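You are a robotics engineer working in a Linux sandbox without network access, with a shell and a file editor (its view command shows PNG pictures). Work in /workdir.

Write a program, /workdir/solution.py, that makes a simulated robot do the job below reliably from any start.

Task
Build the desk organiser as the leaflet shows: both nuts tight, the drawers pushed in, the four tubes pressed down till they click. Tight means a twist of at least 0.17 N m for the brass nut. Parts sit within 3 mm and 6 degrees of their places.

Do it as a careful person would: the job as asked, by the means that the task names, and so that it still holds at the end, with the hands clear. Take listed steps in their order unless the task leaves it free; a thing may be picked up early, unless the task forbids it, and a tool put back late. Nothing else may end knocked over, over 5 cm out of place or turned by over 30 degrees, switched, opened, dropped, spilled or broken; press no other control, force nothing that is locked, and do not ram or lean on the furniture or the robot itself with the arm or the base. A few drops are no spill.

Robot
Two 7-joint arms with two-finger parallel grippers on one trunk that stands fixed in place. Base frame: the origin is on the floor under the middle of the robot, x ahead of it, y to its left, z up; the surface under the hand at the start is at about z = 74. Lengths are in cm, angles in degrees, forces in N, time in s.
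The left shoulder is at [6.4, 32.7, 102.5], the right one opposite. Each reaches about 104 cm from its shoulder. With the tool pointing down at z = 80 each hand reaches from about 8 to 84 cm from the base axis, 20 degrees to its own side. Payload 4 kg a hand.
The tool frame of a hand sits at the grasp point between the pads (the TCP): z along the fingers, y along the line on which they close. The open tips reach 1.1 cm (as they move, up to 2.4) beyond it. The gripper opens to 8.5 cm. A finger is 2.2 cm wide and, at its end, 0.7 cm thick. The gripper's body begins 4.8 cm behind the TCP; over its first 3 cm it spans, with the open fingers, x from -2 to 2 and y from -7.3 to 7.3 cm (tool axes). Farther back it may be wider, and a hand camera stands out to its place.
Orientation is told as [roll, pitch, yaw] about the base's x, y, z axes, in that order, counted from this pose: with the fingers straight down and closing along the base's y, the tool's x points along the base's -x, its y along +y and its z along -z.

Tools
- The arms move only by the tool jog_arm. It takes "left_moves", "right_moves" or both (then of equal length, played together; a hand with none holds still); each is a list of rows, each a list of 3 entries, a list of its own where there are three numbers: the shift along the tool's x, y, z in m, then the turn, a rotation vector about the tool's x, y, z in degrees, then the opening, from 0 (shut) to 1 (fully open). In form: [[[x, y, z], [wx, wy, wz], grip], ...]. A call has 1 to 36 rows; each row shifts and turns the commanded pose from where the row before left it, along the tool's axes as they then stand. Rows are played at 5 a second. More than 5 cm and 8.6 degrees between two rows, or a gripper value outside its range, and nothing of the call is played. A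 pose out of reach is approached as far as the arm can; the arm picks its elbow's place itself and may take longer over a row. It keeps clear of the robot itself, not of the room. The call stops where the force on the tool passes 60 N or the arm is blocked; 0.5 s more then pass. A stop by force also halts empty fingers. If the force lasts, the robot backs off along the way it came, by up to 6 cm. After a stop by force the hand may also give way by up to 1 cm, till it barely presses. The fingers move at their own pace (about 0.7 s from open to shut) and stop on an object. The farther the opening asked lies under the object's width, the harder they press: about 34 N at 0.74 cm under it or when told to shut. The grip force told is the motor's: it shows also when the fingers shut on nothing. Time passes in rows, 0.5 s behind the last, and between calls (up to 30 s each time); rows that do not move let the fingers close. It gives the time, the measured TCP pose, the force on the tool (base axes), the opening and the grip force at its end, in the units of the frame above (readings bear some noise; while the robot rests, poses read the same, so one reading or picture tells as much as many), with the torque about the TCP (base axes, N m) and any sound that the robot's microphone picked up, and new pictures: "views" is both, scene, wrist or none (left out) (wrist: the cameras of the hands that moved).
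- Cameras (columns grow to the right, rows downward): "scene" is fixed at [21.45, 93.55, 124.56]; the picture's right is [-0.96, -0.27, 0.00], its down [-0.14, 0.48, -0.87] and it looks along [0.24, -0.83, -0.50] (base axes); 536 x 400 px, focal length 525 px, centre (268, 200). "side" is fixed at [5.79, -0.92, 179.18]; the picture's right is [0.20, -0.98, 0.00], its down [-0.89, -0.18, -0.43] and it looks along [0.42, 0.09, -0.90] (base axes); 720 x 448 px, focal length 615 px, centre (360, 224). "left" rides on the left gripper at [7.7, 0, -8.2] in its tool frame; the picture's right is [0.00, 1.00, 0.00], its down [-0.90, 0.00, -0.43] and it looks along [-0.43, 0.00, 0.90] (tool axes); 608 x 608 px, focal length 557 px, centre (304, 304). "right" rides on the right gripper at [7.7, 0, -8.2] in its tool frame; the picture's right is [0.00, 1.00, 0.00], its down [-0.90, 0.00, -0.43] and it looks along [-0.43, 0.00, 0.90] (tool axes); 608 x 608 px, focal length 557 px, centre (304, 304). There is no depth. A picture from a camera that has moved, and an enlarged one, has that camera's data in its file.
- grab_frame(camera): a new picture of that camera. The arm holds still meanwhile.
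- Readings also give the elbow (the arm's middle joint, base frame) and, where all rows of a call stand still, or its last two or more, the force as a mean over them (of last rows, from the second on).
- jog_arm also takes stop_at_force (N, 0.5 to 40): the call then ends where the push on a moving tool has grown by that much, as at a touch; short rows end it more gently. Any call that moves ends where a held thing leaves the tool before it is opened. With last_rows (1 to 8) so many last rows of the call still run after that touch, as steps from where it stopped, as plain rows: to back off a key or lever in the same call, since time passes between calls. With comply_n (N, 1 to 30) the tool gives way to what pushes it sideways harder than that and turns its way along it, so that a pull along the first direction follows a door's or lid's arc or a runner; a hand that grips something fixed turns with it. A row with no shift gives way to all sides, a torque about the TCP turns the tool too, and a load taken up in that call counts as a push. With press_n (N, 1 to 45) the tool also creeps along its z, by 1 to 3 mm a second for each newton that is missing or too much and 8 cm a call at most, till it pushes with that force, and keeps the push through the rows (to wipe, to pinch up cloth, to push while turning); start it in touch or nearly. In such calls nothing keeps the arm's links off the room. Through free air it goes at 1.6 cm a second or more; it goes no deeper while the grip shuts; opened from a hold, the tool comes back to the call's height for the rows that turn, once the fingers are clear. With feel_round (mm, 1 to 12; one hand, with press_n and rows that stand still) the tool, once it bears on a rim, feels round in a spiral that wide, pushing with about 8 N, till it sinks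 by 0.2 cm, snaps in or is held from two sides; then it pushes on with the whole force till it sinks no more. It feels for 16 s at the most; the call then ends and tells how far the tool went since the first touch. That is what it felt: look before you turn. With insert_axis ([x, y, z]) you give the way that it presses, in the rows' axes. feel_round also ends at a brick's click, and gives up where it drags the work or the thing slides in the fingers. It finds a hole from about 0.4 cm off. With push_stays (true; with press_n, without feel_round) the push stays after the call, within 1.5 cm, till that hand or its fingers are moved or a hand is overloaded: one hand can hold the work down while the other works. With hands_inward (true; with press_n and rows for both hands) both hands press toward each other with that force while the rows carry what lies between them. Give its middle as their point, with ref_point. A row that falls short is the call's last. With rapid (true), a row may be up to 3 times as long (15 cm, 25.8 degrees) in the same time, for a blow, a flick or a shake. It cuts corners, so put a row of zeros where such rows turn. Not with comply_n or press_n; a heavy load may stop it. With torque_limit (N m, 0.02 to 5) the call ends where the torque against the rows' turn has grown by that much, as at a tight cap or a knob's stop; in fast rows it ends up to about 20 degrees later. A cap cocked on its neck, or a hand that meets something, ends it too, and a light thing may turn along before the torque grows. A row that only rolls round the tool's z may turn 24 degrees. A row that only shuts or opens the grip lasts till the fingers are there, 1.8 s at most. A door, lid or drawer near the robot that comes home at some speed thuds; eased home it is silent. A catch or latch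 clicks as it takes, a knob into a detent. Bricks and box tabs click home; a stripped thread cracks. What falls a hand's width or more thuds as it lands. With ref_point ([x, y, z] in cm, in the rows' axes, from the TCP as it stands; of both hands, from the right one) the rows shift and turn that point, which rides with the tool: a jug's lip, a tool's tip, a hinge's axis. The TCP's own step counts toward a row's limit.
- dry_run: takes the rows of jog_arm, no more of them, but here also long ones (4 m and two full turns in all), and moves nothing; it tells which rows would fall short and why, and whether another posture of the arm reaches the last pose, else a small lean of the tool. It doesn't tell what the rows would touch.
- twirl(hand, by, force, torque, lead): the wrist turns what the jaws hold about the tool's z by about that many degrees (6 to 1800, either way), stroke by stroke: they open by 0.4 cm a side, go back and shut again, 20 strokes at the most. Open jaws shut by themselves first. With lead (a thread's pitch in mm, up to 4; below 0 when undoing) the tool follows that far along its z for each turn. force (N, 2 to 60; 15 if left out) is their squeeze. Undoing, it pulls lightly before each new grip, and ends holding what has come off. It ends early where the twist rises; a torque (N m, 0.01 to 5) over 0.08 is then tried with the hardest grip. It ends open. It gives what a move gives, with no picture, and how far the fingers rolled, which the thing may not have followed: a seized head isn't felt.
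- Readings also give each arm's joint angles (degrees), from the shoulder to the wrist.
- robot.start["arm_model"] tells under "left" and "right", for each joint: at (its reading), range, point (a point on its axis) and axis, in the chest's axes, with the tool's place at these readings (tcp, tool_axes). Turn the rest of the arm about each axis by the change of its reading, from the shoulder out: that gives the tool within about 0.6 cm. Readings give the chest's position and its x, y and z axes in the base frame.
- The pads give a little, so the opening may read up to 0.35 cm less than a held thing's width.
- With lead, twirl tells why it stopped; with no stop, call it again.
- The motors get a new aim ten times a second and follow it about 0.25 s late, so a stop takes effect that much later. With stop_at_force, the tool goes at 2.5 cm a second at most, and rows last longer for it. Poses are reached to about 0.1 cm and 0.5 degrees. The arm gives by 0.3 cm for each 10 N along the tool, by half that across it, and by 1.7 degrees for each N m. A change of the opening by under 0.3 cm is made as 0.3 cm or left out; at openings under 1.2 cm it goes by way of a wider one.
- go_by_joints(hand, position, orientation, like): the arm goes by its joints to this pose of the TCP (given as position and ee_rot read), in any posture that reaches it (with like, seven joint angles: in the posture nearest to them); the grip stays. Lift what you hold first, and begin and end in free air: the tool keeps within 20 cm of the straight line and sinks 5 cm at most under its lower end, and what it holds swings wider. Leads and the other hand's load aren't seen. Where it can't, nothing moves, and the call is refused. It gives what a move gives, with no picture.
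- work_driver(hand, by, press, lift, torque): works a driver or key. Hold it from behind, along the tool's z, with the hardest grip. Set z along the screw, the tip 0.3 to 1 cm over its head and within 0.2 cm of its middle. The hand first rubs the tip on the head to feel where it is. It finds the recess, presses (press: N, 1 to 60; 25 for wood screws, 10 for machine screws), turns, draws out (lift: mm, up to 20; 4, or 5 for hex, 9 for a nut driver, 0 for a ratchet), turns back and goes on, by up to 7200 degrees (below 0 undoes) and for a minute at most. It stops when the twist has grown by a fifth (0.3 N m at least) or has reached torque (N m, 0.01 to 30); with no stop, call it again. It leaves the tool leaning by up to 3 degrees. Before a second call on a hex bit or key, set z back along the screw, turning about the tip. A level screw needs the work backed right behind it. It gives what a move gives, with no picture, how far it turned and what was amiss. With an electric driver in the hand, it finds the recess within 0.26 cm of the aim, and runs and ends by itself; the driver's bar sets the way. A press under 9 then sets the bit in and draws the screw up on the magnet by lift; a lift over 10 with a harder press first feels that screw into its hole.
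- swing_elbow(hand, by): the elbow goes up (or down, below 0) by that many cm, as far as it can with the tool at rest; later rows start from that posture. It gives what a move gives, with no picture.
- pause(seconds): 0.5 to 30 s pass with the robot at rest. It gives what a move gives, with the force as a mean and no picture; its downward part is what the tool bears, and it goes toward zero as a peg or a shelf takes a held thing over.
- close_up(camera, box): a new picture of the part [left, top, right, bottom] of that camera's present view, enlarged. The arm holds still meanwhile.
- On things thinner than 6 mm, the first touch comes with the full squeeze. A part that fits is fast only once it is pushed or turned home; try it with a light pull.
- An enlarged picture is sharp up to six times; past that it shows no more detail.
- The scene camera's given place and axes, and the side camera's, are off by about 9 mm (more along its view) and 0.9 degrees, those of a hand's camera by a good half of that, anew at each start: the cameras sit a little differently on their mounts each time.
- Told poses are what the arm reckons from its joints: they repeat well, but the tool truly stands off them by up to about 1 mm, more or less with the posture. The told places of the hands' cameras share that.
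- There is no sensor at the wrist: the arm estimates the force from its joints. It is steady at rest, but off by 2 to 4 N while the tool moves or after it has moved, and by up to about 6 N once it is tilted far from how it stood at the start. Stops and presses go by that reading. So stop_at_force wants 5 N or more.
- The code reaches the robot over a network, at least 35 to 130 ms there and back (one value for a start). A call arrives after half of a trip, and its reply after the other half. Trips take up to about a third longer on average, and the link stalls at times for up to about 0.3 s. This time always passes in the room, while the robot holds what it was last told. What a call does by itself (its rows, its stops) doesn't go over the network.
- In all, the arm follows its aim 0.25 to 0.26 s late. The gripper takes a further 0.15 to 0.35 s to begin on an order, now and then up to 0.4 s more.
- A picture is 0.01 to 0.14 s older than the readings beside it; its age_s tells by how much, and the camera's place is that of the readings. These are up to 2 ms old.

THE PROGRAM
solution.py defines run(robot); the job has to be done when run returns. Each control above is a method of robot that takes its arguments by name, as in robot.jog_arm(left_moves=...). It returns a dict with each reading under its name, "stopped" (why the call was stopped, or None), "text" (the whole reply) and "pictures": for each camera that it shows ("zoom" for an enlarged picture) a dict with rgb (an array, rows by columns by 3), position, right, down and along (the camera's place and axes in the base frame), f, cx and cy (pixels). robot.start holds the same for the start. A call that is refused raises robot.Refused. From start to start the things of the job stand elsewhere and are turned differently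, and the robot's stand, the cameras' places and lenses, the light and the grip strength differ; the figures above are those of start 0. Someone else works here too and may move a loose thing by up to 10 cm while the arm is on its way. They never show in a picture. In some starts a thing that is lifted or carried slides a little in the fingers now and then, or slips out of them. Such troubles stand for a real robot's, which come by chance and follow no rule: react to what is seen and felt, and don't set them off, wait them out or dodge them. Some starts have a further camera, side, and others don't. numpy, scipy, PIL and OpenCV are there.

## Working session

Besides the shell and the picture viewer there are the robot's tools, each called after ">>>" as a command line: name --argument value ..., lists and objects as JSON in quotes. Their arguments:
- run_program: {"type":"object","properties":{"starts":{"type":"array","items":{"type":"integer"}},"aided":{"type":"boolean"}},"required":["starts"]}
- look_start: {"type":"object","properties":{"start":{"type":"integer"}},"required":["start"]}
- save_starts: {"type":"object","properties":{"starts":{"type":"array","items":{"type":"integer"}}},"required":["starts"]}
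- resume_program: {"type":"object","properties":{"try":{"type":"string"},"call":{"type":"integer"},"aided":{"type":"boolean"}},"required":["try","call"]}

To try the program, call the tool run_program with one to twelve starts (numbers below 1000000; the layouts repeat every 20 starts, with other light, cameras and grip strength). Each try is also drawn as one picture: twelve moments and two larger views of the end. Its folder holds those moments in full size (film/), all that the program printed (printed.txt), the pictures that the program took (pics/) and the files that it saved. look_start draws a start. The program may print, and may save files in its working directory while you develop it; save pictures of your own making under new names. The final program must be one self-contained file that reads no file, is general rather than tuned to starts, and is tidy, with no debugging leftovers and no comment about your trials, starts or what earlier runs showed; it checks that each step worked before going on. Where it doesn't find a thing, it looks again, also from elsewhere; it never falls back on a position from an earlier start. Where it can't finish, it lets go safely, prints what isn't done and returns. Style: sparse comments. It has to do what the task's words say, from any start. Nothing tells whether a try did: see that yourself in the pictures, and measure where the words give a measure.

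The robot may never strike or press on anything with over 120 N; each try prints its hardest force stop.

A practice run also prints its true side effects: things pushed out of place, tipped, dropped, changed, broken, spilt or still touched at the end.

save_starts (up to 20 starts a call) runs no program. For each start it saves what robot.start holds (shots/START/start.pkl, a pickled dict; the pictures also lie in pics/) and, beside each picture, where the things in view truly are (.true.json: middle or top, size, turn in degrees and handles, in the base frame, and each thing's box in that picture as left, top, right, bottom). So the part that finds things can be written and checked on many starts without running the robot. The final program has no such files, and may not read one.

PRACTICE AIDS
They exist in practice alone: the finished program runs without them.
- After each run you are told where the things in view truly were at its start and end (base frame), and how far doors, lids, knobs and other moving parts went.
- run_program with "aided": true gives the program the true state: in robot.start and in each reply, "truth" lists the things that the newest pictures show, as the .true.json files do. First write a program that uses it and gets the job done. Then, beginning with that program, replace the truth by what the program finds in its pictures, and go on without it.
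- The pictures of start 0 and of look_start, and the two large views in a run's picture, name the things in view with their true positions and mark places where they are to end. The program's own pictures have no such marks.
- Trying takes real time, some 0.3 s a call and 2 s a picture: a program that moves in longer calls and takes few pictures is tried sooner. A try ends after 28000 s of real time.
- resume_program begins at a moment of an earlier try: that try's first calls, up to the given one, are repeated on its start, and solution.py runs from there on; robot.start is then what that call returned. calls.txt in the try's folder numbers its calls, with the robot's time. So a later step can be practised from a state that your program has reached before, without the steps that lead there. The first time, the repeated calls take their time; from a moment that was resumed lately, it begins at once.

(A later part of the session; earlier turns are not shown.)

```bash
cd /workdir && cat src/h_eyes.py src/i_handling.py
```

```text
KIT = {"divider": 1, "reel": 1, "wall": 3, "cheek": 2, "drawer": 2, "blue": 1, "pink": 1, "green": 1, "yellow": 1, "nut": 2}


class Eyes:
    """Moving about over the table, and keeping the world up to date."""

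    def __init__(self, robot):
        self.robot, self.world = robot, World()
        self.hands = self.left, self.right = Hand(robot, "left"), Hand(robot, "right")
        self.floor = self.deck = self.spare = None

    def other(self, hand):
        return self.right if hand is self.left else self.left

    def headroom(self, hand, start, goal):
        """The TCP's height at which the hand and its load pass over what stands between the two poses."""
        points = gripper(hand.width).corners
        if hand.load:
            points = np.vstack([points, hand.held @ hand.load.shape.corners])
        path = [start] + between(start, goal, step=3)
        drop = max(-(points @ p.R[2]).min() for p in path)
        reach = max(9.0, np.hypot(*points[points[:, 2] > -4, :2].T).max() + 4)
        tops = [t.top for t in self.world.things if t.kind != "leaflet"
                and min(norm((p.p - t.middle)[:2]) for p in path) < t.shape.radius + reach]
        return max(tops + [self.world.table]) + drop + 2.0

    def go(self, hand, goal, then=(), alone=True):
        if alone:
            self.park(self.other(hand))
        hand.go(goal, then, self.headroom(hand, hand.aim, goal))

    def park(self, hand):
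        spot = vec(30, 46 * hand.sign, 106)
        if norm(hand.aim.p - spot) > 3:
            upright = aligning(hand.aim.R[:, 2], -Z) @ hand.aim.R
            level = tool_pose(spot, heading(-upright[:, 0]))
            try:
                self.go(hand, level, alone=False)
            except Trouble:
                self.go(hand, tool_pose(spot), alone=False)

    def look_at(self, hand, target, distance, yaw=0.0, pitch=0.0):
        self.go(hand, hand.within_reach(view_pose(target, distance, yaw, pitch), target))
        return hand.look()

    def looker(self, spot):
        """The free hand that is nearer to the spot, with its fingers out of the way."""
        hand = min(self.hands, key=lambda h: norm(h.arm.shoulder - spot) + 1000 * bool(h.load))
        hand.set_opening(FULL_OPENING)
        return hand

    def watch(self, busy, target, bearing):
        """Brings the free hand's camera to look at the busy hand's work, from about that bearing on its own side."""
        hand, options = self.other(busy), []
        for yaw, pitch, distance in itertools.product(range(20, 111, 15), (-30, -20, -10, 0), (31, 35, 39, 44)):
            pose = view_pose(target, distance, self.floor.pose.yaw - hand.sign * yaw, pitch)
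            options.append((hand.strain(pose) + ((pitch + 28) / 14) ** 2 + ((yaw - bearing) / 25) ** 2 + distance / 6, pose))
        for cost, pose in sorted(options, key=lambda o: o[0]):
            if (cost < np.inf and room_between(gripper(FULL_OPENING), pose, gripper(busy.width), busy.pose, 7) > 6
                    and self.world.room(gripper(FULL_OPENING), pose) > 1.4 and hand.can_go(pose, [], 92)):
                hand.set_opening(FULL_OPENING)
                self.go(hand, pose, alone=False)
                return hand
        raise Trouble(f"the {hand.side} camera cannot look at the work")

    def in_the_way(self, loads=True):
        """The grippers and what they hold, as blockers."""
        return ([(gripper(h.width), h.pose, 0.15) for h in self.hands]
                + [(h.load.shape, h.pose @ h.held, 0.12) for h in self.hands if h.load and loads])

    def survey(self):
        world = self.world
        world.things.clear()
        for hand in self.hands:
            hand.set_opening(FULL_OPENING)
            hand.move(hand.aim.at_height(max(hand.aim.p[2], 104)))
        self.find_floor_and_deck()
        flats, views, heights = [self.floor, self.deck], [], []
        for hand in self.hands:
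            middle = (self.floor.middle + self.deck.middle) / 2 + vec(0, 3 * hand.sign, -3.5)
            mine = []
            for yaw, pitch in ((0, -8), (-65, 0), (-20, 25), (55, 0), (25, -15), (-40, 10), (80, 10)):
                mine.append(self.look_at(hand, middle, 36, yaw * hand.sign, pitch))
                if len(mine) >= 4:
                    hand.mount, poses, agreed = calibrate(hand.mount, mine, flats)
                    if agreed >= 4:
                        break
            else:
                raise Trouble(f"the {hand.side} camera's pictures do not agree")
            hand.white = white_of([v.rgb for v in mine])
            for thing, pose in zip(flats, poses):
                thing.pose = pose
            heights.append(poses[0].p[2])
            world.table = np.mean(heights)
            views += self.look_over(hand)
        self.spare, self.floor.seat = self.deck.pose.p, Pose()
        world.add("leaflet", flat(*(self.floor.pose.p + 11 * X)))
        self.stock(views)

    def find_floor_and_deck(self):
        for hand, target in ((self.left, (50, 2)), (self.right, (48, -14)), (self.left, (48, 20)), (self.right, (62, 0))):
            view = self.look_at(hand, vec(*target, self.world.table), 52, 0, 5)
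            for kind in ("deck", "floor"):
                if not self.world.all(kind):
                    fits = self.world.find(kind, [view], (20, -45), (85, 45), yaws=(-45, 45), loose=True)
                    if fits and fits[0].quality > 0.62 and fits[0].count > 250:
                        self.world.add(kind, flat(*fits[0].pose.p[:2], self.world.table, fits[0].pose.yaw))
            if self.world.all("floor") and self.world.all("deck"):
                self.floor, self.deck = self.world.all("floor") + self.world.all("deck")
                return
        raise Trouble("the floor and the deck were not found")

    def look_over(self, hand):
        """Pictures of the table on the hand's side of the floor."""
        base = vec(*self.floor.pose.p[:2], self.world.table + 2)
        spots = ((-8, 28, 44, 0, 10), (-5, 31, 34, -50, 5)) if hand is self.left else ((-7, -31, 44, 0, 10), (4, -33, 44, 45, 5))
        return [self.look_at(hand, base + vec(x, y, 0), *rest) for x, y, *rest in spots]

    def stock(self, views):
        """Enters the boards and the loose parts that the pictures show."""
        middle = self.floor.pose.p[:2]
        for low, high in (((-32, 10), (22, 52)), ((-32, -52), (22, -10))):
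            pose = self.world.find_board(views, middle + low, middle + high)
            if pose:
                self.world.add("board", pose)
        for kind, count in KIT.items():
            for loose in (False, True):
                missing = count - len(self.world.all(kind))
                for fit in self.world.find(kind, views, middle - (30, 52), middle + (26, 48), count=missing, loose=loose) if missing else ():
                    self.world.add(kind, fit.pose)

    def seek(self, kind, near=None):
        """Looks for a loose part: round where it was last, then over the whole table."""
        base = self.floor.pose.p
        spots = ([] if near is None else [(near, 30)]) + [(base + vec(x, y, 0), 42) for x, y in
                                                          ((-8, 0), (-7, 29), (-8, -30), (8, -36), (8, 10), (-12, -44))]
        for spot, distance in spots:
            spot = vec(*spot[:2], self.world.table + 1)
            hand = self.looker(spot)
            views = [self.look_at(hand, spot, distance, yaw * hand.sign, 15) for yaw in (10, -50)]
            for fit in self.world.find(kind, views, spot[:2] - distance / 2, spot[:2] + distance / 2, loose=True):
                return self.world.add(kind, fit.pose)
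        raise Trouble(f"no loose {kind} is to be seen")

    def fix_base(self, view):
        """Finds the organiser again in a picture."""
        world, extra = self.world, self.in_the_way()
        fit = world.fit_organiser(self.floor.pose, [view], extra)
        if fit.support < 0.8:
            fits = [world.fit_organiser(pose, [view], extra, 0.25) for pose in shoves(view, fit.shape, self.floor.pose, fit.blockers)]
            best = max(fits + [world.fit_organiser(fit.pose, [view], extra, slack=4)], key=lambda f: f.support)
            fit = best if best.support > fit.support + 0.05 else fit
        if fit.support < 0.62 or fit.count < 20:
            raise Lost("the organiser is not where it was")
        self.move_base(fit.pose)

    def find_base(self):
        """Looks for the organiser round where it was last."""
        last, top = self.floor.pose, self.deck if self.deck.seat else self.floor
        spots = lifted(grid(last.p[:2] - 13, last.p[:2] + 13, 1.0), last.p[2])
        hand = self.looker(last.p)
        for yaw, pitch in ((0, 5), (45, 10), (-45, 10)):
            view = self.look_at(hand, last.p + 3 * Z, 44, yaw, pitch)
            found = search(view, top.shape, top.seat, last.yaw + np.arange(-35, 36, 3.5), spots, 1.0)
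            fits = [self.world.fit_organiser(pose @ top.seat.inv, [view], reach=0.8) for _, pose in found[:4]]
            fit = max(fits, key=lambda f: f.support, default=None)
            if fit and fit.support > 0.72:
                return self.move_base(self.world.fit_organiser(fit.pose, [view]).pose)
        raise Trouble("the organiser is not to be seen")

    def move_base(self, pose):
        self.floor.pose = pose
        for thing in self.world.things:
            if thing.seat:
                thing.pose = pose @ thing.seat


class Handler(Eyes):
    """Taking parts, passing them from hand to hand and setting them down."""

    def __init__(self, robot):
        super().__init__(robot)
        self.planner = Planner(self.world, self.hands)

    def confirm(self, thing, pose, views):
        fit = self.world.refit(thing.kind, pose, views, [thing])
        if fit.support < 0.75:
            fit = max(fit, self.world.refit(thing.kind, pose, views[-1:], [thing]), key=lambda f: f.support)
        spot = (pose @ thing.shape.middle)[:2]
        for other in self.world.find(thing.kind, views[-1:], spot - 3, spot + 3, [thing], loose=True) if fit.support < 0.8 else ():
            if other.support > max(fit.support + 0.12, 0.7):
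                thing.pose = other.pose
                raise Trouble(f"the {thing.kind} lies otherwise than it seemed")
        if fit.support < 0.55 or fit.colour < 0.4:
            self.world.things.remove(thing)
            self.seek(thing.kind, thing.middle)
            raise Trouble(f"the {thing.kind} is not where it was")
        thing.pose = fit.pose
        return fit.pose

    def pick(self, thing, stance, later):
        hand, grasp = stance.hand, stance.grasp
        hand.set_opening(grasp.opening)
        self.go(hand, stance.hover, later)
        views = [hand.look()]
        pose = self.confirm(thing, stance.pose, views)
        hand.move((pose @ grasp.tool).along(-3.0))
        views.append(hand.look())
        pose = self.confirm(thing, pose, views)
        self.grip(hand, thing, grasp, pose)
        self.world.things.remove(thing)
        hand.move(hand.aim.up(1.5), step=0.5)

    def grip(self, hand, thing, grasp, pose):
        tool = pose @ grasp.tool
        hand.move(tool.along(-2.6))
        hand.touch(tool, 8, 0.5)
        if hand.pose.gap(tool)[0] > 0.3:
            raise Trouble(f"the fingers met something on their way to the {thing.kind}")
        hand.set_opening(0)
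        if abs(hand.width - grasp.width) > 0.3:
            hand.set_opening(grasp.opening)
            raise Trouble(f"the fingers missed the {thing.kind}")
        held = hand.pose.inv @ pose
        R = aligning(held.R @ grasp.tool.R[:, 1], Y) @ held.R
        hand.load, hand.grasp, hand.held = thing, grasp, Pose(held @ grasp.point * (1, 0, 1) - R @ grasp.point, R)

    def put_off(self, hand):
        """Enters the held part among the things on the table."""
        thing, hand.load = hand.load, None
        thing.pose = hand.pose @ hand.held
        self.world.things.append(thing)
        return thing

    def let_go(self, hand):
        hand.set_opening(hand.grasp.opening)
        hand.move(hand.aim.along(-HOVER))

    def feel_hold(self, hand, view, doubt=0.0):
        """Finds how the part sits in the fingers; tells whether it has slid or turned between the pads."""
        own = norm(view.tool.p - hand.pose.p) < 1
        tool = view.tool if own else hand.pose
        shape, pose, point = hand.load.shape, tool @ hand.held, hand.grasp.point
        blockers = [] if own else self.in_the_way(loads=False) + self.world.blockers()

        def fitted(start, down, swing):
            about = np.eye(6)
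            about[:3, 3:] = -np.radians(np.cross(np.eye(3), point))
            prior = spread(vec(0.1, 0.06, down) + doubt, (0.7, swing, 0.5), (tool.inv @ start).R.T)
            if hand.load.kind in ROUND:
                prior[3:, 3:] += 10 * np.outer(ROUND[hand.load.kind], ROUND[hand.load.kind])
            return Fit(shape, start, [view], about.T @ prior @ about, blockers, 0.25 + doubt)

        stayed = fitted(pose, 0.07, 1.5)
        fits = [fitted(p, 0.25, 4) for p in slides(view, shape, pose, point, tool, blockers)]
        fits = [f for f in fits if f.support > stayed.support + 0.06
                and (not own or (f.pose @ point - pose @ point) @ tool.R[:, 2] > -0.06)]
        fit = max(fits, key=lambda f: f.support, default=stayed)
        if fit.support < 0.5:
            raise Trouble(f"the {hand.load.kind} is not made out in the fingers")
        hand.held = tool.inv @ fit.pose
        return fit is not stayed

    def look_at_hold(self, hand, target):
        """Lets the other hand's camera see the held part from the side, with the organiser as the mark."""
        view, base = self.watch(hand, target, 70).look(), self.floor.pose
        self.fix_base(view)
        shift = base @ self.floor.pose.inv
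        if norm(shift @ target - target) < 0.4:
            view.tool, view.camera = shift @ view.tool, shift @ view.camera
            self.move_base(base)
            self.feel_hold(hand, view)
        else:
            self.feel_hold(hand, view, 0.1)

    def pass_on(self, give, take, later):
        giver, taker = give.hand, take.hand
        thing = giver.load
        self.go(giver, give.tool, [give.hover])
        self.feel_hold(giver, giver.look())
        taker.set_opening(take.grasp.opening)
        pose = giver.pose @ giver.held @ give.pose.inv @ take.pose
        self.go(taker, (pose @ take.grasp.tool).along(-HOVER - 4), later, alone=False)
        views = []
        for back in (HOVER + 4, HOVER - 1, 3.0):
            taker.move((pose @ take.grasp.tool).along(-back))
            views.append(taker.look())
        fit = self.world.fit(thing.kind, pose, views, extra=self.in_the_way(loads=False), slack=2)
        if fit.support < 0.5:
            raise Trouble(f"the {thing.kind} is not seen in the other hand")
        self.grip(taker, thing, take.grasp, fit.pose)
        giver.load = None
        giver.set_opening(give.grasp.opening)
        giver.move(giver.aim.along(-HOVER - 3))

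    def set_down(self, hand, place):
        self.go(hand, place.tool.up(3), [place.tool, place.hover])
        self.feel_hold(hand, hand.look())
        below = (place.pose @ hand.load.shape.corners)[:, 2].min()
        low = min((hand.aim @ hand.held @ hand.load.shape.corners)[:, 2].min() - below,
                  (hand.aim @ gripper(hand.width).corners)[:, 2].min() - self.world.table - 0.05)
        hand.move(hand.aim.up(1.0 - low))
        hand.touch(hand.aim.up(-1.0), 7)
        self.put_off(hand)
        self.let_go(hand)

    def free_spots(self, thing):
        """Places on the bare table in front of the organiser with room for the thing and the fingers, nearest first."""
        spots = sorted(grid((-6, -12), (4, 12), 2) + self.spare[:2], key=lambda s: norm((s - self.spare[:2]) * (2, 1)))
        points = np.vstack([circle(r * (thing.shape.radius + 2), n=16) for r in (0.3, 0.65, 1)])
        return [s for s in spots if all(clearance(t.shape.prisms, t.pose.inv @ lifted(points + s, self.world.table + 0.6)).min() > 0.5
                                        for t in self.world.things if t is not thing)]

    def layings(self, thing):
        """For each way to rest, from upright on, poses on the free table."""
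        for rest in sorted((r[0] for r in RESTS[thing.kind] if not r[3]), key=lambda r: r.tilt):
            yield [flat(*spot, self.world.table, yaw) @ rest for spot in self.free_spots(thing)[:2]
                   for yaw in (range(0, 360, 45) if rest.tilt or thing.kind != "nut" else (0,))]

    def put_away(self, hand):
        """Sets the held part down where it came from or on the free table."""
        thing = hand.load
        pose = hand.aim @ hand.held
        low = (pose @ thing.shape.corners)[:, 2].min() - self.world.table
        as_held = [Pose((*spot, pose.p[2] - low), pose.R) for spot in self.free_spots(thing)[:3]]
        for goals in [[thing.pose], *self.layings(thing), as_held]:
            for place in self.planner.stances(thing.kind, goals, hand, hand.grasp, []):
                return self.set_down(hand, place)
        raise Trouble(f"there is no place to set the {thing.kind} down")

    def relay(self, thing, picks, suits):
        """Sets a part down on the free table in a pose that suits, or from which it can be turned nearer to upright."""
        ahead = []
        for goals in self.layings(thing):
            pairs = [pair for goal in goals for pair in self.planner.direct(thing, picks, [goal], fine=False)[:2]]
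            for pick, place in sorted(pairs, key=lambda p: p[0].cost + p[1].cost)[:16]:
                later = [pick.tool, pick.tool.up(HOVER), place.tool.up(HOVER), place.tool, place.hover]
                if pick.hand.can_go(pick.hover, later, 92):
                    then = self.planner.picks(thing, place.pose)
                    if suits(then) or self.planner.direct(thing, then, ahead, fine=False):
                        self.pick(thing, pick, later)
                        self.set_down(pick.hand, place)
                        return True
            ahead = goals[::3]
        return False
```

```bash
cd /workdir && cat src/f_world.py src/g_grasps.py
```

```text
def resting(kind, axis=X, degrees=0.0):
    R = turn(axis, degrees)
    return Pose((0, 0, -(SHAPES[kind].corners @ R[2]).min()), R)


# How things may rest: the pose on their support, the period of the yaw, the search step, and whether in a slot.
RESTS = {
    "floor": [(Pose(), 360, 1.0, False)],
    "deck": [(Pose(), 360, 1.0, False)],
    "reel": [(Pose(1.6 * Z), 180, 0.45, True), (resting("reel"), 180, 0.45, False),
             (resting("reel", X, 63.5), 360, 0.45, False), (resting("reel", X, 90), 0, 0.45, False)],
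    "nut": [(Pose(), 0, 0.3, False), (resting("nut", X, 180), 0, 0.3, False), (resting("nut", Y, 90), 360, 0.3, False)],
    "drawer": [(Pose(), 360, 0.7, False)] + [(resting("drawer", *r), 360, 0.7, False)
                                             for r in ((X, 90), (X, -90), (Y, 90), (X, 180))],
    **{kind: [(Pose(), 180, 0.35, True), (resting(kind, X, 90), period, 0.5, False)]
       for kind, period in (("wall", 180), ("cheek", 360), ("divider", 360))},
    **{kind: [(Pose(), 0, 0.45, True), (resting(kind, Y, 90), 360, 0.5, False), (resting(kind, X, 180), 0, 0.45, False)]
       for kind in TUBE_LENGTHS},
}
PLATFORMS = {"board": BOARD_TOP, "floor": FLOOR_TOP, "deck": DECK_THICKNESS}
ROUND = {"nut": Z, "reel": Y, **{kind: Z for kind in TUBE_LENGTHS}}
SEEN, CERTAIN = 0.5, 0.78
PAD_LINES = [((-1.07, 0.01, -0.6), (-1.07, 0.01, -2.2)), ((-0.5, 0, -0.04), (0.55, 0, -0.04)), ((1.02, 0.2, -0.24), (1.02, 0.55, -0.24))]


class Thing:
    def __init__(self, kind, pose):
        self.kind, self.shape, self.pose = kind, SHAPES[kind], pose
        self.seat = None

    @property
    def middle(self):
        return self.pose @ self.shape.middle

    @property
    def top(self):
        return (self.pose @ self.shape.corners)[:, 2].max()


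def grid(low, high, step):
    return np.stack(np.meshgrid(*(np.arange(a, b + 1e-6, step) for a, b in zip(low, high))), -1).reshape(-1, 2)


def overlap(a, pose_a, b, pose_b):
    if norm(pose_a @ a.middle - pose_b @ b.middle) > a.radius + b.radius:
        return False
    inner = (pose_b.inv @ pose_a) @ (a.skin[:, :3] - 0.15 * a.skin[:, 3:])
    return (clearance(b.prisms, inner) < 0.1).mean() > 0.3


class World:
    """What is known of the things on the table; a thing in a hand is not among them."""

    def __init__(self):
        self.table, self.things = 74.0, []

    def all(self, kind):
        return [t for t in self.things if t.kind == kind]

    def add(self, kind, pose):
        self.things.append(Thing(kind, pose))
        return self.things[-1]

    def blockers(self, skip=()):
        return [(t.shape, t.pose, -0.03 if t.kind in PLATFORMS else 0.05)
                for t in self.things if t not in skip and t.kind != "leaflet"]

    def level(self, spots, skip=()):
        """The height of what a thing would rest on at these spots."""
        z = np.full(len(spots), self.table)
        for t in self.things:
            if t.kind in PLATFORMS and t not in skip:
                local = (t.pose.inv @ lifted(spots, t.pose.p[2]))[:, :2]
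                on = ((local > t.shape.low[:2]) & (local < t.shape.high[:2])).all(1)
                z[on] = np.maximum(z[on], t.pose.p[2] + PLATFORMS[t.kind])
        return z

    def room(self, shape, pose, skip=()):
        """The least gap to the other things; flat supports count as a little farther, as their height is well known."""
        gaps = [(pose @ shape.corners)[:, 2].min() - self.table + 0.08]
        gaps += [room_between(shape, pose, t.shape, t.pose) + 0.08 * (t.kind in PLATFORMS) for t in self.things if t not in skip]
        return min(gaps)

    def taken(self, kind, pose, skip):
        """Whether a known thing already fills this place."""
        return any(overlap(SHAPES[kind], pose, t.shape, t.pose)
                   for t in self.things if t not in skip and t.kind not in PLATFORMS and t.kind != "leaflet")

    def fit(self, kind, pose, views, skip=(), extra=(), reach=0.4, slack=1.0):
        spin = 0.3 if kind in ROUND and pose.tilt < 10 else 4
        prior = spread((0.6, 0.6, 0.15 * slack), (slack, slack, spin), pose.R.T)
        if kind in ROUND:
            prior[3:, 3:] += 10 * np.outer(ROUND[kind], ROUND[kind])
        return Fit(SHAPES[kind], pose, views, prior, self.blockers(skip) + list(extra), reach)

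    def settled(self, kind, pose, skip=()):
        """The nearest pose in which the thing rests squarely on what is under it."""
        shape = SHAPES[kind]
        if kind in ROUND:
            axis = pose.R @ ROUND[kind]
            up = np.sign(axis[2]) * axis if abs(axis[2]) > 0.7 else unit(Z - axis[2] * axis)
        else:
            up = max(np.vstack([pose.R.T, -pose.R.T]), key=lambda a: a[2])
        R = aligning(up, Z) @ pose.R
        p = pose @ shape.middle - R @ shape.middle
        heights = [-(shape.corners @ R[2]).min()] + [r.p[2] for r, *_, slotted in RESTS[kind] if slotted]
        level = self.level((pose @ shape.middle)[None, :2], skip)[0]
        return Pose((*p[:2], min(level + np.array(heights), key=lambda z: abs(z - p[2]))), R)

    def refit(self, kind, pose, views, skip=(), extra=()):
        """Fits a loose thing anew; it counts as resting squarely unless the pictures tell against that."""
        free = self.fit(kind, pose, views, skip, extra, slack=3)
        square = self.fit(kind, self.settled(kind, free.pose, skip), views, skip, extra, 0.25, 0.15)
        return square if square.support > free.support - 0.08 else free

    def organiser(self):
        """The floor with what is built in, and the other things as blockers."""
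        built = [t for t in self.things if t.seat]
        plates = [t for t in built if t.kind in ("floor", "wall", "deck", "cheek", "divider")]
        shape = Assembly([(t.shape, t.seat) for t in plates], [(t.shape, t.seat) for t in built if t not in plates])
        return shape, self.blockers(built)

    def fit_organiser(self, pose, views, extra=(), reach=0.4, slack=1.0):
        shape, blockers = self.organiser()
        prior = spread((0.6, 0.6, 0.06 * slack), (0.15 * slack, 0.15 * slack, 2), pose.R.T)
        return Fit(shape, pose, views, prior, blockers + list(extra), reach, flat(*pose.p[:2], self.table, pose.yaw))

    def find(self, kind, views, low, high, skip=(), yaws=None, count=1, loose=False):
        """Up to count fits of a kind of thing whose middle lies between low and high, best first."""
        shape, fits = SHAPES[kind], []
        for rest, period, step, slotted in RESTS[kind]:
            spots = grid(low, high, step)
            spots = lifted(spots, self.table if kind in PLATFORMS else self.level(spots, skip))
            pitch = np.degrees(1.2 * step / shape.radius)
            turns = np.arange(0, period or 1, pitch)
            if slotted:
                spots = spots[spots[:, 2] > self.table + 0.5]
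                turns = [t.pose.yaw for t in self.things if t.kind in ("board", "floor")] if period else turns
            elif yaws is not None:
                turns = np.arange(yaws[0], yaws[1], pitch)
            poses = [f for view in views for f in search(view, shape, rest, turns, spots, step, count + 2, loose)]
            tried = []
            for _, pose in sorted(poses, key=lambda f: -f[0]):
                if len(tried) < 4 * count + 4 and not self.taken(kind, pose, skip) and not any(
                        norm(pose.p - p.p) < step and (not period or abs(wrap(pose.gap(p)[1], period)) < 12) for p in tried):
                    tried.append(pose)
                    fits.append(self.fit(kind, pose, views, skip, reach=0.8 * step, slack=1 + 4 * loose))
            kept = []
            for fit in sorted(fits, key=lambda f: -f.quality):
                if fit.quality > SEEN and not any(room_between(shape, fit.pose, shape, k.pose) < -0.15
                                                  or overlap(shape, fit.pose, shape, k.pose) for k in kept):
                    kept.append(fit)
            if len(kept) >= count and kept[count - 1].quality > CERTAIN:
                break
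        return kept[:count]

    def find_board(self, views, low, high):
        """The tray that the parts come on, from the patch of its colour."""
        shape, step = SHAPES["board"], 0.25
        spots = lifted(grid(low, high, step), self.table + BOARD_TOP)
        patch = np.zeros(len(spots), bool)
        for view in views:
            pixels = view.project(spots)
            patch |= view.inside(pixels) & (view.paint("board")[view.cells(pixels)] > 0.7)
        patch = cv2.morphologyEx(np.uint8(patch).reshape(-1, int((spots[:, 1] == spots[0, 1]).sum())), cv2.MORPH_OPEN, np.ones((4, 4)))
        _, labels, stats, _ = cv2.connectedComponentsWithStats(cv2.dilate(patch, np.ones((7, 7))))
        if len(stats) < 2:
            return None
        inside = (labels == 1 + stats[1:, cv2.CC_STAT_AREA].argmax()) & (patch > 0)
        centre, size, yaw = cv2.minAreaRect(np.float32(spots[inside.ravel(), :2]))
        if abs(np.sort(size)[::-1] - 2 * shape.high[:2]).max() > 4:
            return None
        pose = flat(*centre, self.table, wrap(yaw + 90 * (size[0] < size[1]), 180))
        pose = Fit(shape, pose, views, spread((1, 1, 0.01), (0.01, 0.01, 2)), self.blockers(), 1.0).pose
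        return flat(*pose.p[:2], self.table, pose.yaw)


def pad_outline(opening):
    """Edge rows along the silhouette of both fingertips, as the hand's camera sees them."""
    h, tip, rows = opening / 2, tip_reach(opening), []
    for side, (a, b) in itertools.product((1, -1), PAD_LINES):
        a, b = (vec(x, side * (h + y), tip + z) for x, y, z in (a, b))
        rows += [np.r_[a + t * (b - a), unit(b - a), X, Z, 0] for t in np.linspace(0, 1, 8)]
    return np.array(rows)


def calibrate(mount, views, things):
    """The camera's place on the hand, and the flat things' poses, from the fingertips and from views from several sides."""
    poses, pads = [t.pose for t in things], pad_outline(FULL_OPENING)
    still, brightest = copy.copy(views[0]), np.max([v.smooth for v in views], axis=0)
    for reach in (0, 0, 30, 5, 3):
        sights, rough = [], not reach
        for view, (i, thing) in itertools.product(views, enumerate(things)):
            view.camera, pose = view.tool @ mount, poses[i]
            if rough:
                spots = lifted(grid((pose @ thing.shape.middle)[:2] - 2.5, (pose @ thing.shape.middle)[:2] + 2.5, 0.5), pose.p[2])
                pose = next((p for _, p in search(view, thing.shape, Pose(), pose.yaw + vec(-1.5, 0, 1.5), spots, 0.5, 1, True)), pose)
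            fit = Fit(thing.shape, pose, [view], spread((1, 1, 1), (1, 1, 2)), reach=0.5 if rough else 0.25)
            if fit.quality > 0.7 and fit.count > 120:
                noise = np.linalg.inv(fit.information) + np.diag([0.05] * 3 + [0.1] * 3) ** 2
                sights.append((view.tool, view.camera.inv @ fit.pose, i, np.linalg.cholesky(np.linalg.inv(noise)).T))
        # The wide search must not see the edges within the dark fingers.
        still.camera, still.smooth = mount, np.maximum(brightest, np.float32(0.55 * still.white + 12) * (reach > 9))
        targets, normals, weights = still.find_edges(pads, Pose(), reach or 1)

        def unpack(x):
            return CAMERA.nudged(x[:6]), [flat(a, b, x[6], yaw) for a, b, yaw in x[7:].reshape(-1, 3)]

        def misses(x):
            still.camera, at = unpack(x)
            return np.concatenate([x[:6] / np.repeat((0.9, 0.5), 3), (x[6:] - first[6:]) / 5,
                                   ((targets - still.project(pads[:, :3])) * normals).sum(1) * weights * bool(reach) / 2]
                                  + [w @ (tool @ still.camera @ seen).offset(at[i]) for tool, seen, i, w in sights])

        first = np.concatenate([CAMERA.offset(mount), poses[0].p[2:]] + [np.r_[p.p[:2], p.yaw] for p in poses])
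        x = least_squares(misses, first, loss="soft_l1", f_scale=1.5).x
        mount, poses = unpack(x)
    for view in views:
        view.camera = view.tool @ mount
    fingers, others = np.split(abs(misses(x)[len(x):]), [len(pads)])
    good = (others.reshape(-1, 6).max(1) < 3) & (((fingers < 0.7) & (weights > 0.3)).mean() > 0.75)
    return mount, poses, len({id(s[0]) for s, ok in zip(sights, good) if ok})


class Grasp:
    """A way to hold a part: the tips end depth beyond the point, and the pads' middle lies aside of it."""

    def __init__(self, point, closing, approach, depth, width, spare, cost=0.0, fine=True, aside=0.0):
        R = np.array([np.cross(closing, approach), closing, approach]).T
        self.point = np.array(point, float)
        self.tool = Pose(self.point + R @ vec(aside, 0, depth - tip_reach(width)), R)
        self.width, self.opening, self.cost, self.fine = width, min(width + spare, FULL_OPENING), cost, fine


def leaning(point, closing, approach, leans, depth, width, spare, cost=0.0, fine=True, aside=0.0):
    """Grasps that lean about the closing line, each with the camera on either side."""
    return [Grasp(point, way * closing, turn(closing, lean) @ approach, depth, width, spare, cost, fine, way * aside)
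            for lean in leans for way in (1, -1)]


def by_edges(point, closing, width, aside=0.0):
    return [g for face in (Y, -Y) for g in leaning(point, closing, face, (0, 20, -20), 0.24, width, 1.4, 1, False, aside)]


@functools.lru_cache(maxsize=None)
def grasps(kind):
    few, many = (0, 15, -15, 30, -30), (0, 15, -15, 30, -30, 42, -42)
    if kind == "wall":
        found = (leaning((0, 0, 2.4), Y, -Z, many, 0.8, 0.6, 1.8) + leaning((3.2, 0, 2.4), Y, -Z, (20, 35, 50), 0.6, 0.6, 1.8, 2)
                 + by_edges((0, 0, 2.1), Z, 4.2) + by_edges((-2.8, 0, 2.1), Z, 5.8))
    elif kind == "cheek":
        found = (leaning((0, 0, 2.2), Y, -Z, many, 0.7, 0.6, 1.0) + leaning((0, 0, 3.4), Y, -Z, few, 0.3, 0.6, 1.0, 3)
                 + leaning((1.0, 0, 3.0), Y, -Z, (20, 35, 50), 0.7, 0.6, 1.0, 1.5) + by_edges((0, 0, 1.3), X, 4.2))
    elif kind == "divider":
        found = (leaning((0, 0, 5.4), Y, -Z, many, 0.7, 0.6, 1.8) + leaning((2.8, 0, 5.4), Y, -Z, (20, 35, 50), 0.6, 0.6, 1.8, 2)
                 + by_edges((-3.2, 0, 3.75), Z, 7.5, 0.5))
    elif kind == "deck":
        found = leaning((0, 0, 5.6), Y, -Z, few, 0.7, 0.6, 2.4)
    elif kind == "drawer":
        found = [g for side in (1, -1) for g in leaning((-2.4, 4.33 * side, 2.5), Y, -Z, (0, -15), 0.7, 0.4, 1.6)
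                 + leaning((-4.29, 2.3 * side, 2.5), X, -Z, (0,), 0.7, 0.44, 1.6, 0.5)]
    elif kind == "reel":
        found = (leaning((0, 0, 0), X, -Z, (0, 12, -12), 0.7, 4.8, 1.4) + leaning((0, 0, 1.6), Y, -Z, (0,), 0.25, 1.9, 1.2, 2)
                 + leaning((0, 0, 0), X, -Z, (30, 45, 60), 0.4, 4.8, 1.4, 1, False))
    elif kind == "nut":
        found = (leaning((0, 0, 0.9), Y, -Z, (0,), 0.4, 2.45, 1.3) + leaning((0, 0, 0.9), Y, -Z, (15,), 0.3, 2.45, 1.3, 0, False)
                 + leaning((0, 0, 0.9), Y, -Z, (42, 50), 0.2, 2.45, 1.3, 0, False, 0.25)
                 + leaning((0, 0, 0.9), Y, -Z, (120, 125), 0.15, 2.45, 1.3, 0, False, -0.76))
    else:
        length = TUBE_LENGTHS[kind]
        found = (leaning((0, 0, length - 1.8), Y, -Z, (0, 15, 28), 0.9, 2.95, 1.0)
                 + leaning((0, 0, 1.3), Y, -Z, (90, 105), 0.9, 2.95, 1.6, 0, False)
                 + leaning((0, 0, 1.3), Y, -Z, (90,), 0.35, 2.95, 0.8, 1, False)
                 + [g for z, cost in ((1.3, 1.5), (length / 2, 4), (length - 1.3, 4))
                    for g in leaning((0, 0, z), turn(Z, 7.5) @ Y, -Z, (90,), 0.28, 2.95, 0.7, cost, False)]
                 + leaning((0, 0, length / 2 - 0.4), Z, -X, (0,), 0.6, length + 0.8, 1.4, 4, False))
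    return [g for g in found if room_between(gripper(g.opening), g.tool, SHAPES[kind], Pose()) > 0.1]


@functools.lru_cache(maxsize=None)
def likenesses(kind):
    """The turns that leave a part as it is."""
    half = Pose(R=turn(Z, 180))
    if kind in ROUND:
        spins = [Pose(R=turn(ROUND[kind], a)) for a in range(0, 360, 15)]
        return spins + [half @ s for s in spins] if kind == "reel" else spins
    if kind == "wall":
        over = Pose(WALL_HEIGHT * Z, turn(Y, 180))
        return [Pose(), half, over, half @ over]
    return [Pose(), half] if kind in ("cheek", "divider") else [Pose()]


def squared_up(kind, pose):
    """The same pose of a round part, spun so that a level grasp is among its likenesses."""
    if kind not in ROUND:
        return pose
    axis, level = pose.R @ ROUND[kind], np.cross(Z, pose.R @ ROUND[kind])
    if norm(level) < 0.15:
        return pose
    mine = pose.R @ (X if kind == "reel" else Y)
    return Pose(pose.p, turn(axis, np.degrees(np.arctan2(np.cross(mine, level) @ axis, mine @ level))) @ pose.R)


class Stance:
    """A hand at a part that lies, or is to lie, at a pose."""

    def __init__(self, hand, grasp, pose, cost):
        self.hand, self.grasp, self.pose, self.cost = hand, grasp, pose, cost
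        self.tool = pose @ grasp.tool
        self.hover = self.tool.along(-HOVER)


HOVER = 6.5


class Planner:
    """Finds stances that the arms reach and that keep the grippers off everything else."""

    def __init__(self, world, hands):
        self.world, self.hands = world, hands

    def stances(self, kind, poses, hand, grasp, skip, most=1):
        options = [p @ like for p in poses for like in likenesses(kind)]
        options = sorted(((hand.strain(p @ grasp.tool), i) for i, p in enumerate(options)), key=lambda o: o[0]), options
        found = []
        for strain, i in options[0]:
            if strain == np.inf or (len(found) >= most and strain + grasp.cost > found[most - 1].cost):
                break
            stance = Stance(hand, grasp, options[1][i], strain + grasp.cost)
            if hand.strain(stance.hover) == np.inf:
                continue
            room = self.room(stance, skip)
            if room > 0.1:
                stance.cost += 3 * max(0.55 - room, 0) / 0.45
                found = sorted(found + [stance], key=lambda s: s.cost)
        return found[:most]

    def room(self, stance, skip):
        grasp, tool = stance.grasp, stance.tool
        room = self.world.room(gripper(grasp.opening), tool, skip)
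        for shape, pose in ((gripper(grasp.width), tool), (gripper(grasp.opening), tool.along(-2)),
                            (gripper(grasp.opening), stance.hover), (gripper(grasp.opening), stance.hover.up(4))):
            if room > 0.1:
                room = min(room, self.world.room(shape, pose, skip))
        return room

    def picks(self, thing, pose=None):
        pose = squared_up(thing.kind, pose or thing.pose)
        return [s for hand in self.hands for grasp in grasps(thing.kind)
                for s in self.stances(thing.kind, [pose], hand, grasp, [thing], 3)]

    def direct(self, thing, picks, goals, fine=True):
        """Pairs of stances in which one hand takes the thing to one of the goals, best first."""
        pairs, places = [], {}
        for pick in sorted(picks, key=lambda s: s.cost):
            key = pick.hand, pick.grasp
            if (pick.grasp.fine or not fine) and not (len(pairs) > 5 and pick.cost > pairs[5][0]):
                if key not in places:
                    places[key] = self.stances(thing.kind, goals, *key, [thing], 3)
                pairs += [(pick.cost + place.cost + pick.tool.gap(place.tool)[1] / 150, pick, place) for place in places[key]]
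                pairs.sort(key=lambda p: p[0])
        return [p[1:] for p in pairs]

    def meetings(self, kind, pick, spot):
        """Stances of both hands in which the other hand takes the part over in a fine grasp, best first."""
        giver, taker = pick.hand, next(h for h in self.hands if h is not pick.hand)
        a, found = pick.grasp.tool, []
        for grasp, like in itertools.product([g for g in grasps(kind) if g.fine], likenesses(kind)):
            b = like @ grasp.tool
            down, across = unit(a.R[:, 2] + b.R[:, 2]), unit(a.R[:, 2] - b.R[:, 2])
            if not 50 < angle(a.R[:, 2], b.R[:, 2]) < 125:
                continue
            for yaw, lean in itertools.product((0, 25, -25), (0, -20)):
                R = (turn(Z, yaw) @ turn(Y, lean) @ np.array([-Z, -giver.sign * Y, -giver.sign * X]).T
                     @ np.array([down, across, np.cross(down, across)]))
                pose = Pose(spot - R @ SHAPES[kind].middle, R)
                cost = giver.strain(pose @ a) + taker.strain(pose @ b) + grasp.cost + abs(yaw) / 100
                if cost < np.inf:
                    found.append((cost, Stance(giver, pick.grasp, pose, 0), Stance(taker, grasp, pose @ like, 0)))
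        for _, give, take in sorted(found, key=lambda f: f[0]):
            if all(room_between(gripper(p), give.tool.along(-i), gripper(q), take.tool.along(-j)) > 0.35
                   for p, i, q, j in ((give.grasp.width, 0, take.grasp.opening, 0), (give.grasp.opening, 0, take.grasp.width, 0),
                                      (give.grasp.width, 0, take.grasp.opening, 3), (give.grasp.opening, 3, take.grasp.width, 0))):
                yield give, take
```

```bash
cd /workdir && cat dev/lg.sh dev/trace.py; ALL=1 W=260 dev/lg.sh 017_start105 105 117
```

```text
#!/bin/bash
# lg.sh RUN FROMCALL TOCALL: log between calls (ALL=1: plain moves too)
f=$(ls -d /workdir/runs/$1* | tail -1)/log.txt
awk -v a="$2" -v b="$3" '{c=substr($2,2)+0} /^\[/{p=(c>=a&&c<=b)} p' $f | sed -E 's/^\[[0-9]+ (c[0-9]+) cpu[0-9]+\]/\1/; s/ +/ /g; s/\[ /[/g; s/ \]/]/g; s/ q $//; s/ q +$//; s/stop_at_force/saf/; s/jog_a //' | if [ -z "$ALL" ]; then grep -vE '^c[0-9]+ ([lr] [0-9]+ |look )'; else cat; fi | cut -c1-${W:-250}


# ---- dev only ----
import pickle, time, traceback, os
np.set_printoptions(precision=2, suppress=True, linewidth=200)
LOG = open('log.txt', 'w')
T0 = time.process_time()
NOW = {'t': 0, 'calls': 0, 'pic': 0}
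def note(*a):
    print(f"[{NOW['t']:.0f} c{NOW['calls']} cpu{time.process_time()-T0:.0f}]", *a, file=LOG, flush=True)
def P(p): return f"{p.p} y{p.yaw:.1f} t{p.tilt:.1f}"
class Spy:
    def __init__(s, r): s.r = r; s.start = r.start; s.Refused = r.Refused
    def __getattr__(s, name):
        def f(**k):
            NOW['calls'] += 1
            try: r = getattr(s.r, name)(**k)
            except s.r.Refused as e:
                note('REFUSED', name, e); raise
            NOW['t'] = r.get('t', NOW['t']) or NOW['t']
            side = k.get('hand') or ('left' if 'left_moves' in k else 'right')
            extra = [l for l in r['text'].split('\n') if l.strip() and not l.startswith(('stops so far', 't:', 'left_', 'right_', 'chest', 'left joints', 'right joints'))]
            extra = [l.replace("the force on the tool changed by as much as was asked; the commanded pose now lies on the row's line, as far along as the tool got", 'FORCE') for l in extra]
            opts = {a: b for a, b in k.items() if not a.endswith('_moves') and a not in ('like', 'position', 'orientation', 'hand')}
            if name == 'grab_frame': pass
            elif name == 'dry_run':
                if 'fall short' in r['text']: note('    dry', side, r['text'][:150].replace('\n', ' '))
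            else:
                n = len(k.get(side + '_moves', []))
                note('   ' + ('!' if opts or extra else ' '), name[:5], side[0], n, opts or '', np.array(r[side + '_position']), np.array(r[side + '_ee_rot']), 'F', np.array(r[side + '_force']), 'w', r[side + '_width'], r[side + '_finger_force'],
                     'q', np.round(r[side + '_joint angles']).astype(int) if name != 'jog_arm' or n > 8 else '', extra or '')
            return r
        return f
VIEWS = []
_look = Hand.look
def look(self):
    v = _look(self); v.n = NOW['pic'] = len(VIEWS)
    VIEWS.append(dict(side=self.side, tool=(v.tool.p, v.tool.R), width=self.width, call=NOW['calls'], f=v.f, t=NOW['t']))
    cv2.imwrite(f'v{v.n:03d}.png', v.rgb[..., ::-1]); note('  look', v.n, self.side, P(v.tool))
    return v
Hand.look = look
class _K(dict):
    def __missing__(s, k): return 'organiser'
KINDS = _K({id(s): k for k, s in SHAPES.items()})
FITS = []
def keep(fit, tag, before=None):
    FITS.append(dict(tag=tag, kind=KINDS[id(fit.shape)], pose=(fit.pose.p, fit.pose.R), views=[v.n for v in fit.views], cams=[(v.camera.p, v.camera.R) for v in fit.views], q=fit.quality, before=before and (before.p, before.R), members=[(KINDS[id(s)], p.p, p.R) for s, p in fit.shape.members],
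                     blockers=[(KINDS[id(s)] if id(s) in KINDS else round(2 * s.prisms[5].outline[:, 0].min(), 1), p.p, p.R, m) for s, p, m in fit.blockers]))
    note('  FIT', len(FITS) - 1, tag, KINDS[id(fit.shape)], [v.n for v in fit.views], P(fit.pose), f'q{fit.quality:.2f} s{fit.support:.2f} c{fit.colour:.2f} n{fit.count}', '' if before is None else f'd{before.offset(fit.pose)}')
def wrapm(cls, name, after=None, before=None):
    if not hasattr(cls, name): return
    g = getattr(cls, name)
    def f(self, *a, **k):
        c = before(self, *a, **k) if before else None
        r = g(self, *a, **k)
        if after: after(self, r, c, *a, **k)
        return r
    setattr(cls, name, f)
INFIND = [0]
def _b(s, *a, **k): INFIND[0] += 1
def _a(s, r, c, kind, *a, **k):
    INFIND[0] -= 1
    for f in r: keep(f, 'find')
    if not r: note('  find', kind, 'nothing')
wrapm(World, 'find', _a, _b)
wrapm(World, 'fit', lambda s, r, c, kind, pose, *a, **k: INFIND[0] or keep(r, 'fit', pose))
def _a2(s, r, c, kind, pose, *a, **k):
    INFIND[0] -= 1; INFIND[0] or keep(r, 'refit', pose)
wrapm(World, 'refit', _a2, _b)
RECENT = []
wrapm(Fit, '__init__', lambda s, r, c, *a, **k: (RECENT.append(s), RECENT.__delitem__(slice(0, -8))))
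def _held(s, r, c, hand, view, *a, **k):
    f = min(RECENT, key=lambda f: norm((hand.pose @ hand.held).offset(f.pose)))
    keep(f, 'SLID' if r else 'held', hand.pose @ c); note('     in tool', Pose(hand.held @ hand.grasp.point).p, turn_of(hand.held.R @ hand.grasp.tool.R), [round(g.support, 2) for g in RECENT[-5:]])
wrapm(Builder, 'feel_hold', _held, lambda s, hand, *a, **k: hand.held)
wrapm(World, 'fit_organiser', lambda s, r, c, pose, *a, **k: keep(r, 'base', pose))
wrapm(Builder, 'measure', lambda s, r, c, job, *a: note('     off', job.name, r[1].p, turn_of(r[1].R)))
wrapm(Builder, 'aim', lambda s, r, c, *a: note('     goal', r.p))
def U(p): return p and (p.p.tolist(), p.R.tolist())
def save_state(s):
    st = dict(table=s.world.table, spare=list(s.spare), things=[(t.kind, U(t.pose), U(t.seat)) for t in s.world.things],
              jobs=[s.world.things.index(j.thing) if j.thing in s.world.things else None for j in s.jobs], done=[(j.done, j.turned) for j in s.jobs],
              hands=[(U(h.mount), list(h.white), U(h.aim), h.opening) for h in s.hands], model=s.robot.start['arm_model'])
    pickle.dump(st, open(f"state_{NOW['calls']}.pkl", 'wb'))
def load_state(robot, blob):
    import base64
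    st = pickle.loads(base64.b64decode(blob)); V = lambda u: u and Pose(*u)
    if 'arm_model' not in robot.start: robot.start['arm_model'] = st['model']
    s = Builder(robot); s.world.table, s.spare = st['table'], np.array(st['spare'])
    for k, p, seat in st['things']: s.world.add(k, V(p)).seat = V(seat)
    s.floor, s.deck = s.world.all('floor')[0], s.world.all('deck')[0]; s.floor.seat = Pose()
    for j, i, d in zip(s.jobs, st['jobs'], st['done']): j.thing, (j.done, j.turned) = (None if i is None else s.world.things[i]), (d if isinstance(d, tuple) else (d, 0))
    for j in s.jobs: j.checked = bool(j.thing)
    for h, (m, w, aim, o) in zip(s.hands, st['hands']): h.mount, h.white, h.aim, h.opening = V(m), np.array(w), V(aim), o
    return s
wrapm(Builder, 'install', None, lambda s, job: (note('=== JOB', job.name), save_state(s)))
def S(s): return f"{s.hand.side} tool {s.tool.p} yaw {heading(-s.tool.R[:,0]):.0f} tilt {angle(s.tool.R[:,2],-Z):.0f} pt {s.grasp.point} w {s.grasp.width} cost {s.cost:.2f}"
wrapm(Builder, 'pick', None, lambda s, t, st, *a: note(' PICK', t.kind, S(st)))
wrapm(Builder, 'build_in', None, lambda s, h, st, *a: note(' PLACE', S(st)))
wrapm(Builder, 'set_down', None, lambda s, h, st=None, *a: note(' SETDOWN', st and S(st)))
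wrapm(Builder, 'pass_on', None, lambda s, a, b, *c: note(' PASS', S(a), '->', S(b)))
_cal = calibrate
def calibrate(m, v, t):
    r = _cal(m, v, t); note('CAL', CAMERA.offset(r[0]), [P(p) for p in r[1]], r[2]); return r
_print = print
def print(*a, **k):
    if 'file' in k or str(a[0]).startswith(('Not done', 'The org')): _print(*[str(x)[:50] if 'file' not in k else x for x in a], **k)
    if 'file' not in k: note('PRINT', *a)
_init = Builder.__init__
B = []
def init(self, robot):
    _init(self, robot); B.append(self)
Builder.__init__ = init
_run = run
def run(robot):
    try: (DEV if 'DEV' in globals() else _run)(Spy(robot))
    except Exception:
        note(traceback.format_exc()); _print(traceback.format_exc().strip().split('\n')[-1])
    finally:
        note('END'); pickle.dump(dict(views=VIEWS, fits=FITS, mounts={h.side: (h.mount.p, h.mount.R, h.white) for h in B[0].hands}), open('trace.pkl', 'wb'))
c105 l 1 [66.03 37.29 79.26] [0. -15.1 -2.5] F [-0.8 -2.9 -1.3] w 0.61 37.0
c106 l 3 [66.03 37.3 80.78] [0. -15.1 -2.5] F [-0.4 -2.8 -1.6] w 0.61 37.1
c106 PLACE left tool [64.95 10.77 79.21] yaw 2 tilt 15 pt [0. 0. 2.4] w 0.6 cost 0.50
c108 l 13 [64.9 8.77 82.43] [-0.1 -15.5 1.5] F [-0.3 -2.2 -1.3] w 0.61 37.2 q [11 51 -28 78 41 47 125] 
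c109 look 23 left [64.9 8.77 82.43] y-178.5 t164.4
c109 FIT 31 held wall [23] [65.45 8.79 78.49] y1.4 t0.5 q0.88 s0.91 c0.95 n161 d[0.03 0.01 0. 0.13 -0.12 -0.03]
c109 in tool [-0.1 0. 1.62] [-0.03 0.04 0.08] [0.91, 0.91, 0.88, 0.68, 0.8]
c109 FIT 32 base organiser [23] [65.65 0.77 73.98] y1.6 t0.0 q0.88 s0.89 c0.95 n180 d[0.02 -0.02 0. -0. 0.03 0.1]
c109 goal [64.85 10.75 79.22]
c110 l 2 [64.9 10.79 81.17] [-0.3 -15. 2.1] F [-0.6 -1.3 -0.6] w 0.61 37.2
c111 l 3 [64.83 10.74 80.42] [0.4 -15.1 1.5] F [-0.2 -1.8 -1.2] w 0.61 37.2
c112 l 3 [64.8 10.78 80.43] [-0.3 -15. 1.8] F [0.6 -1. -1.8] w 0.61 37.5
c113 l 3 [64.92 10.76 80.48] [-0.4 -15.1 1.7] F [0.4 -2.5 -1.] w 0.61 37.4
c114 ! l 8 {'saf': 14} [64.91 10.73 79.92] [-0.3 -15. 1.7] F [0.1 -1.9 -0.9] w 0.61 37.4 q ['stopped in row 8 (left hand): FORCE']
c115 ! l 7 {'saf': 17} [64.89 10.75 79.88] [-0.3 -15. 1.7] F [0. -1.6 -0.8] w 0.61 37.5 q ['stopped in row 7 (left hand): FORCE']
c116 ! l 8 {'press_n': 14, 'feel_round': 3, 'insert_axis': [0.2588190451025208, 0.005057552690283634, 0.9659125856168377]} [65.29 11.43 79.24] [-0.3 -15.3 0.5] F [-2.9 -4.9 5.] w 0.61 37.6 q ['the left tool went since the first touch: [0.38, 0.69, -0.02]']
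c117 l 1 [65.27 11.42 79.24] [-0.3 -15.3 0.5] F [-0.6 -3.3 -1.3] w 2.41 0.1
```

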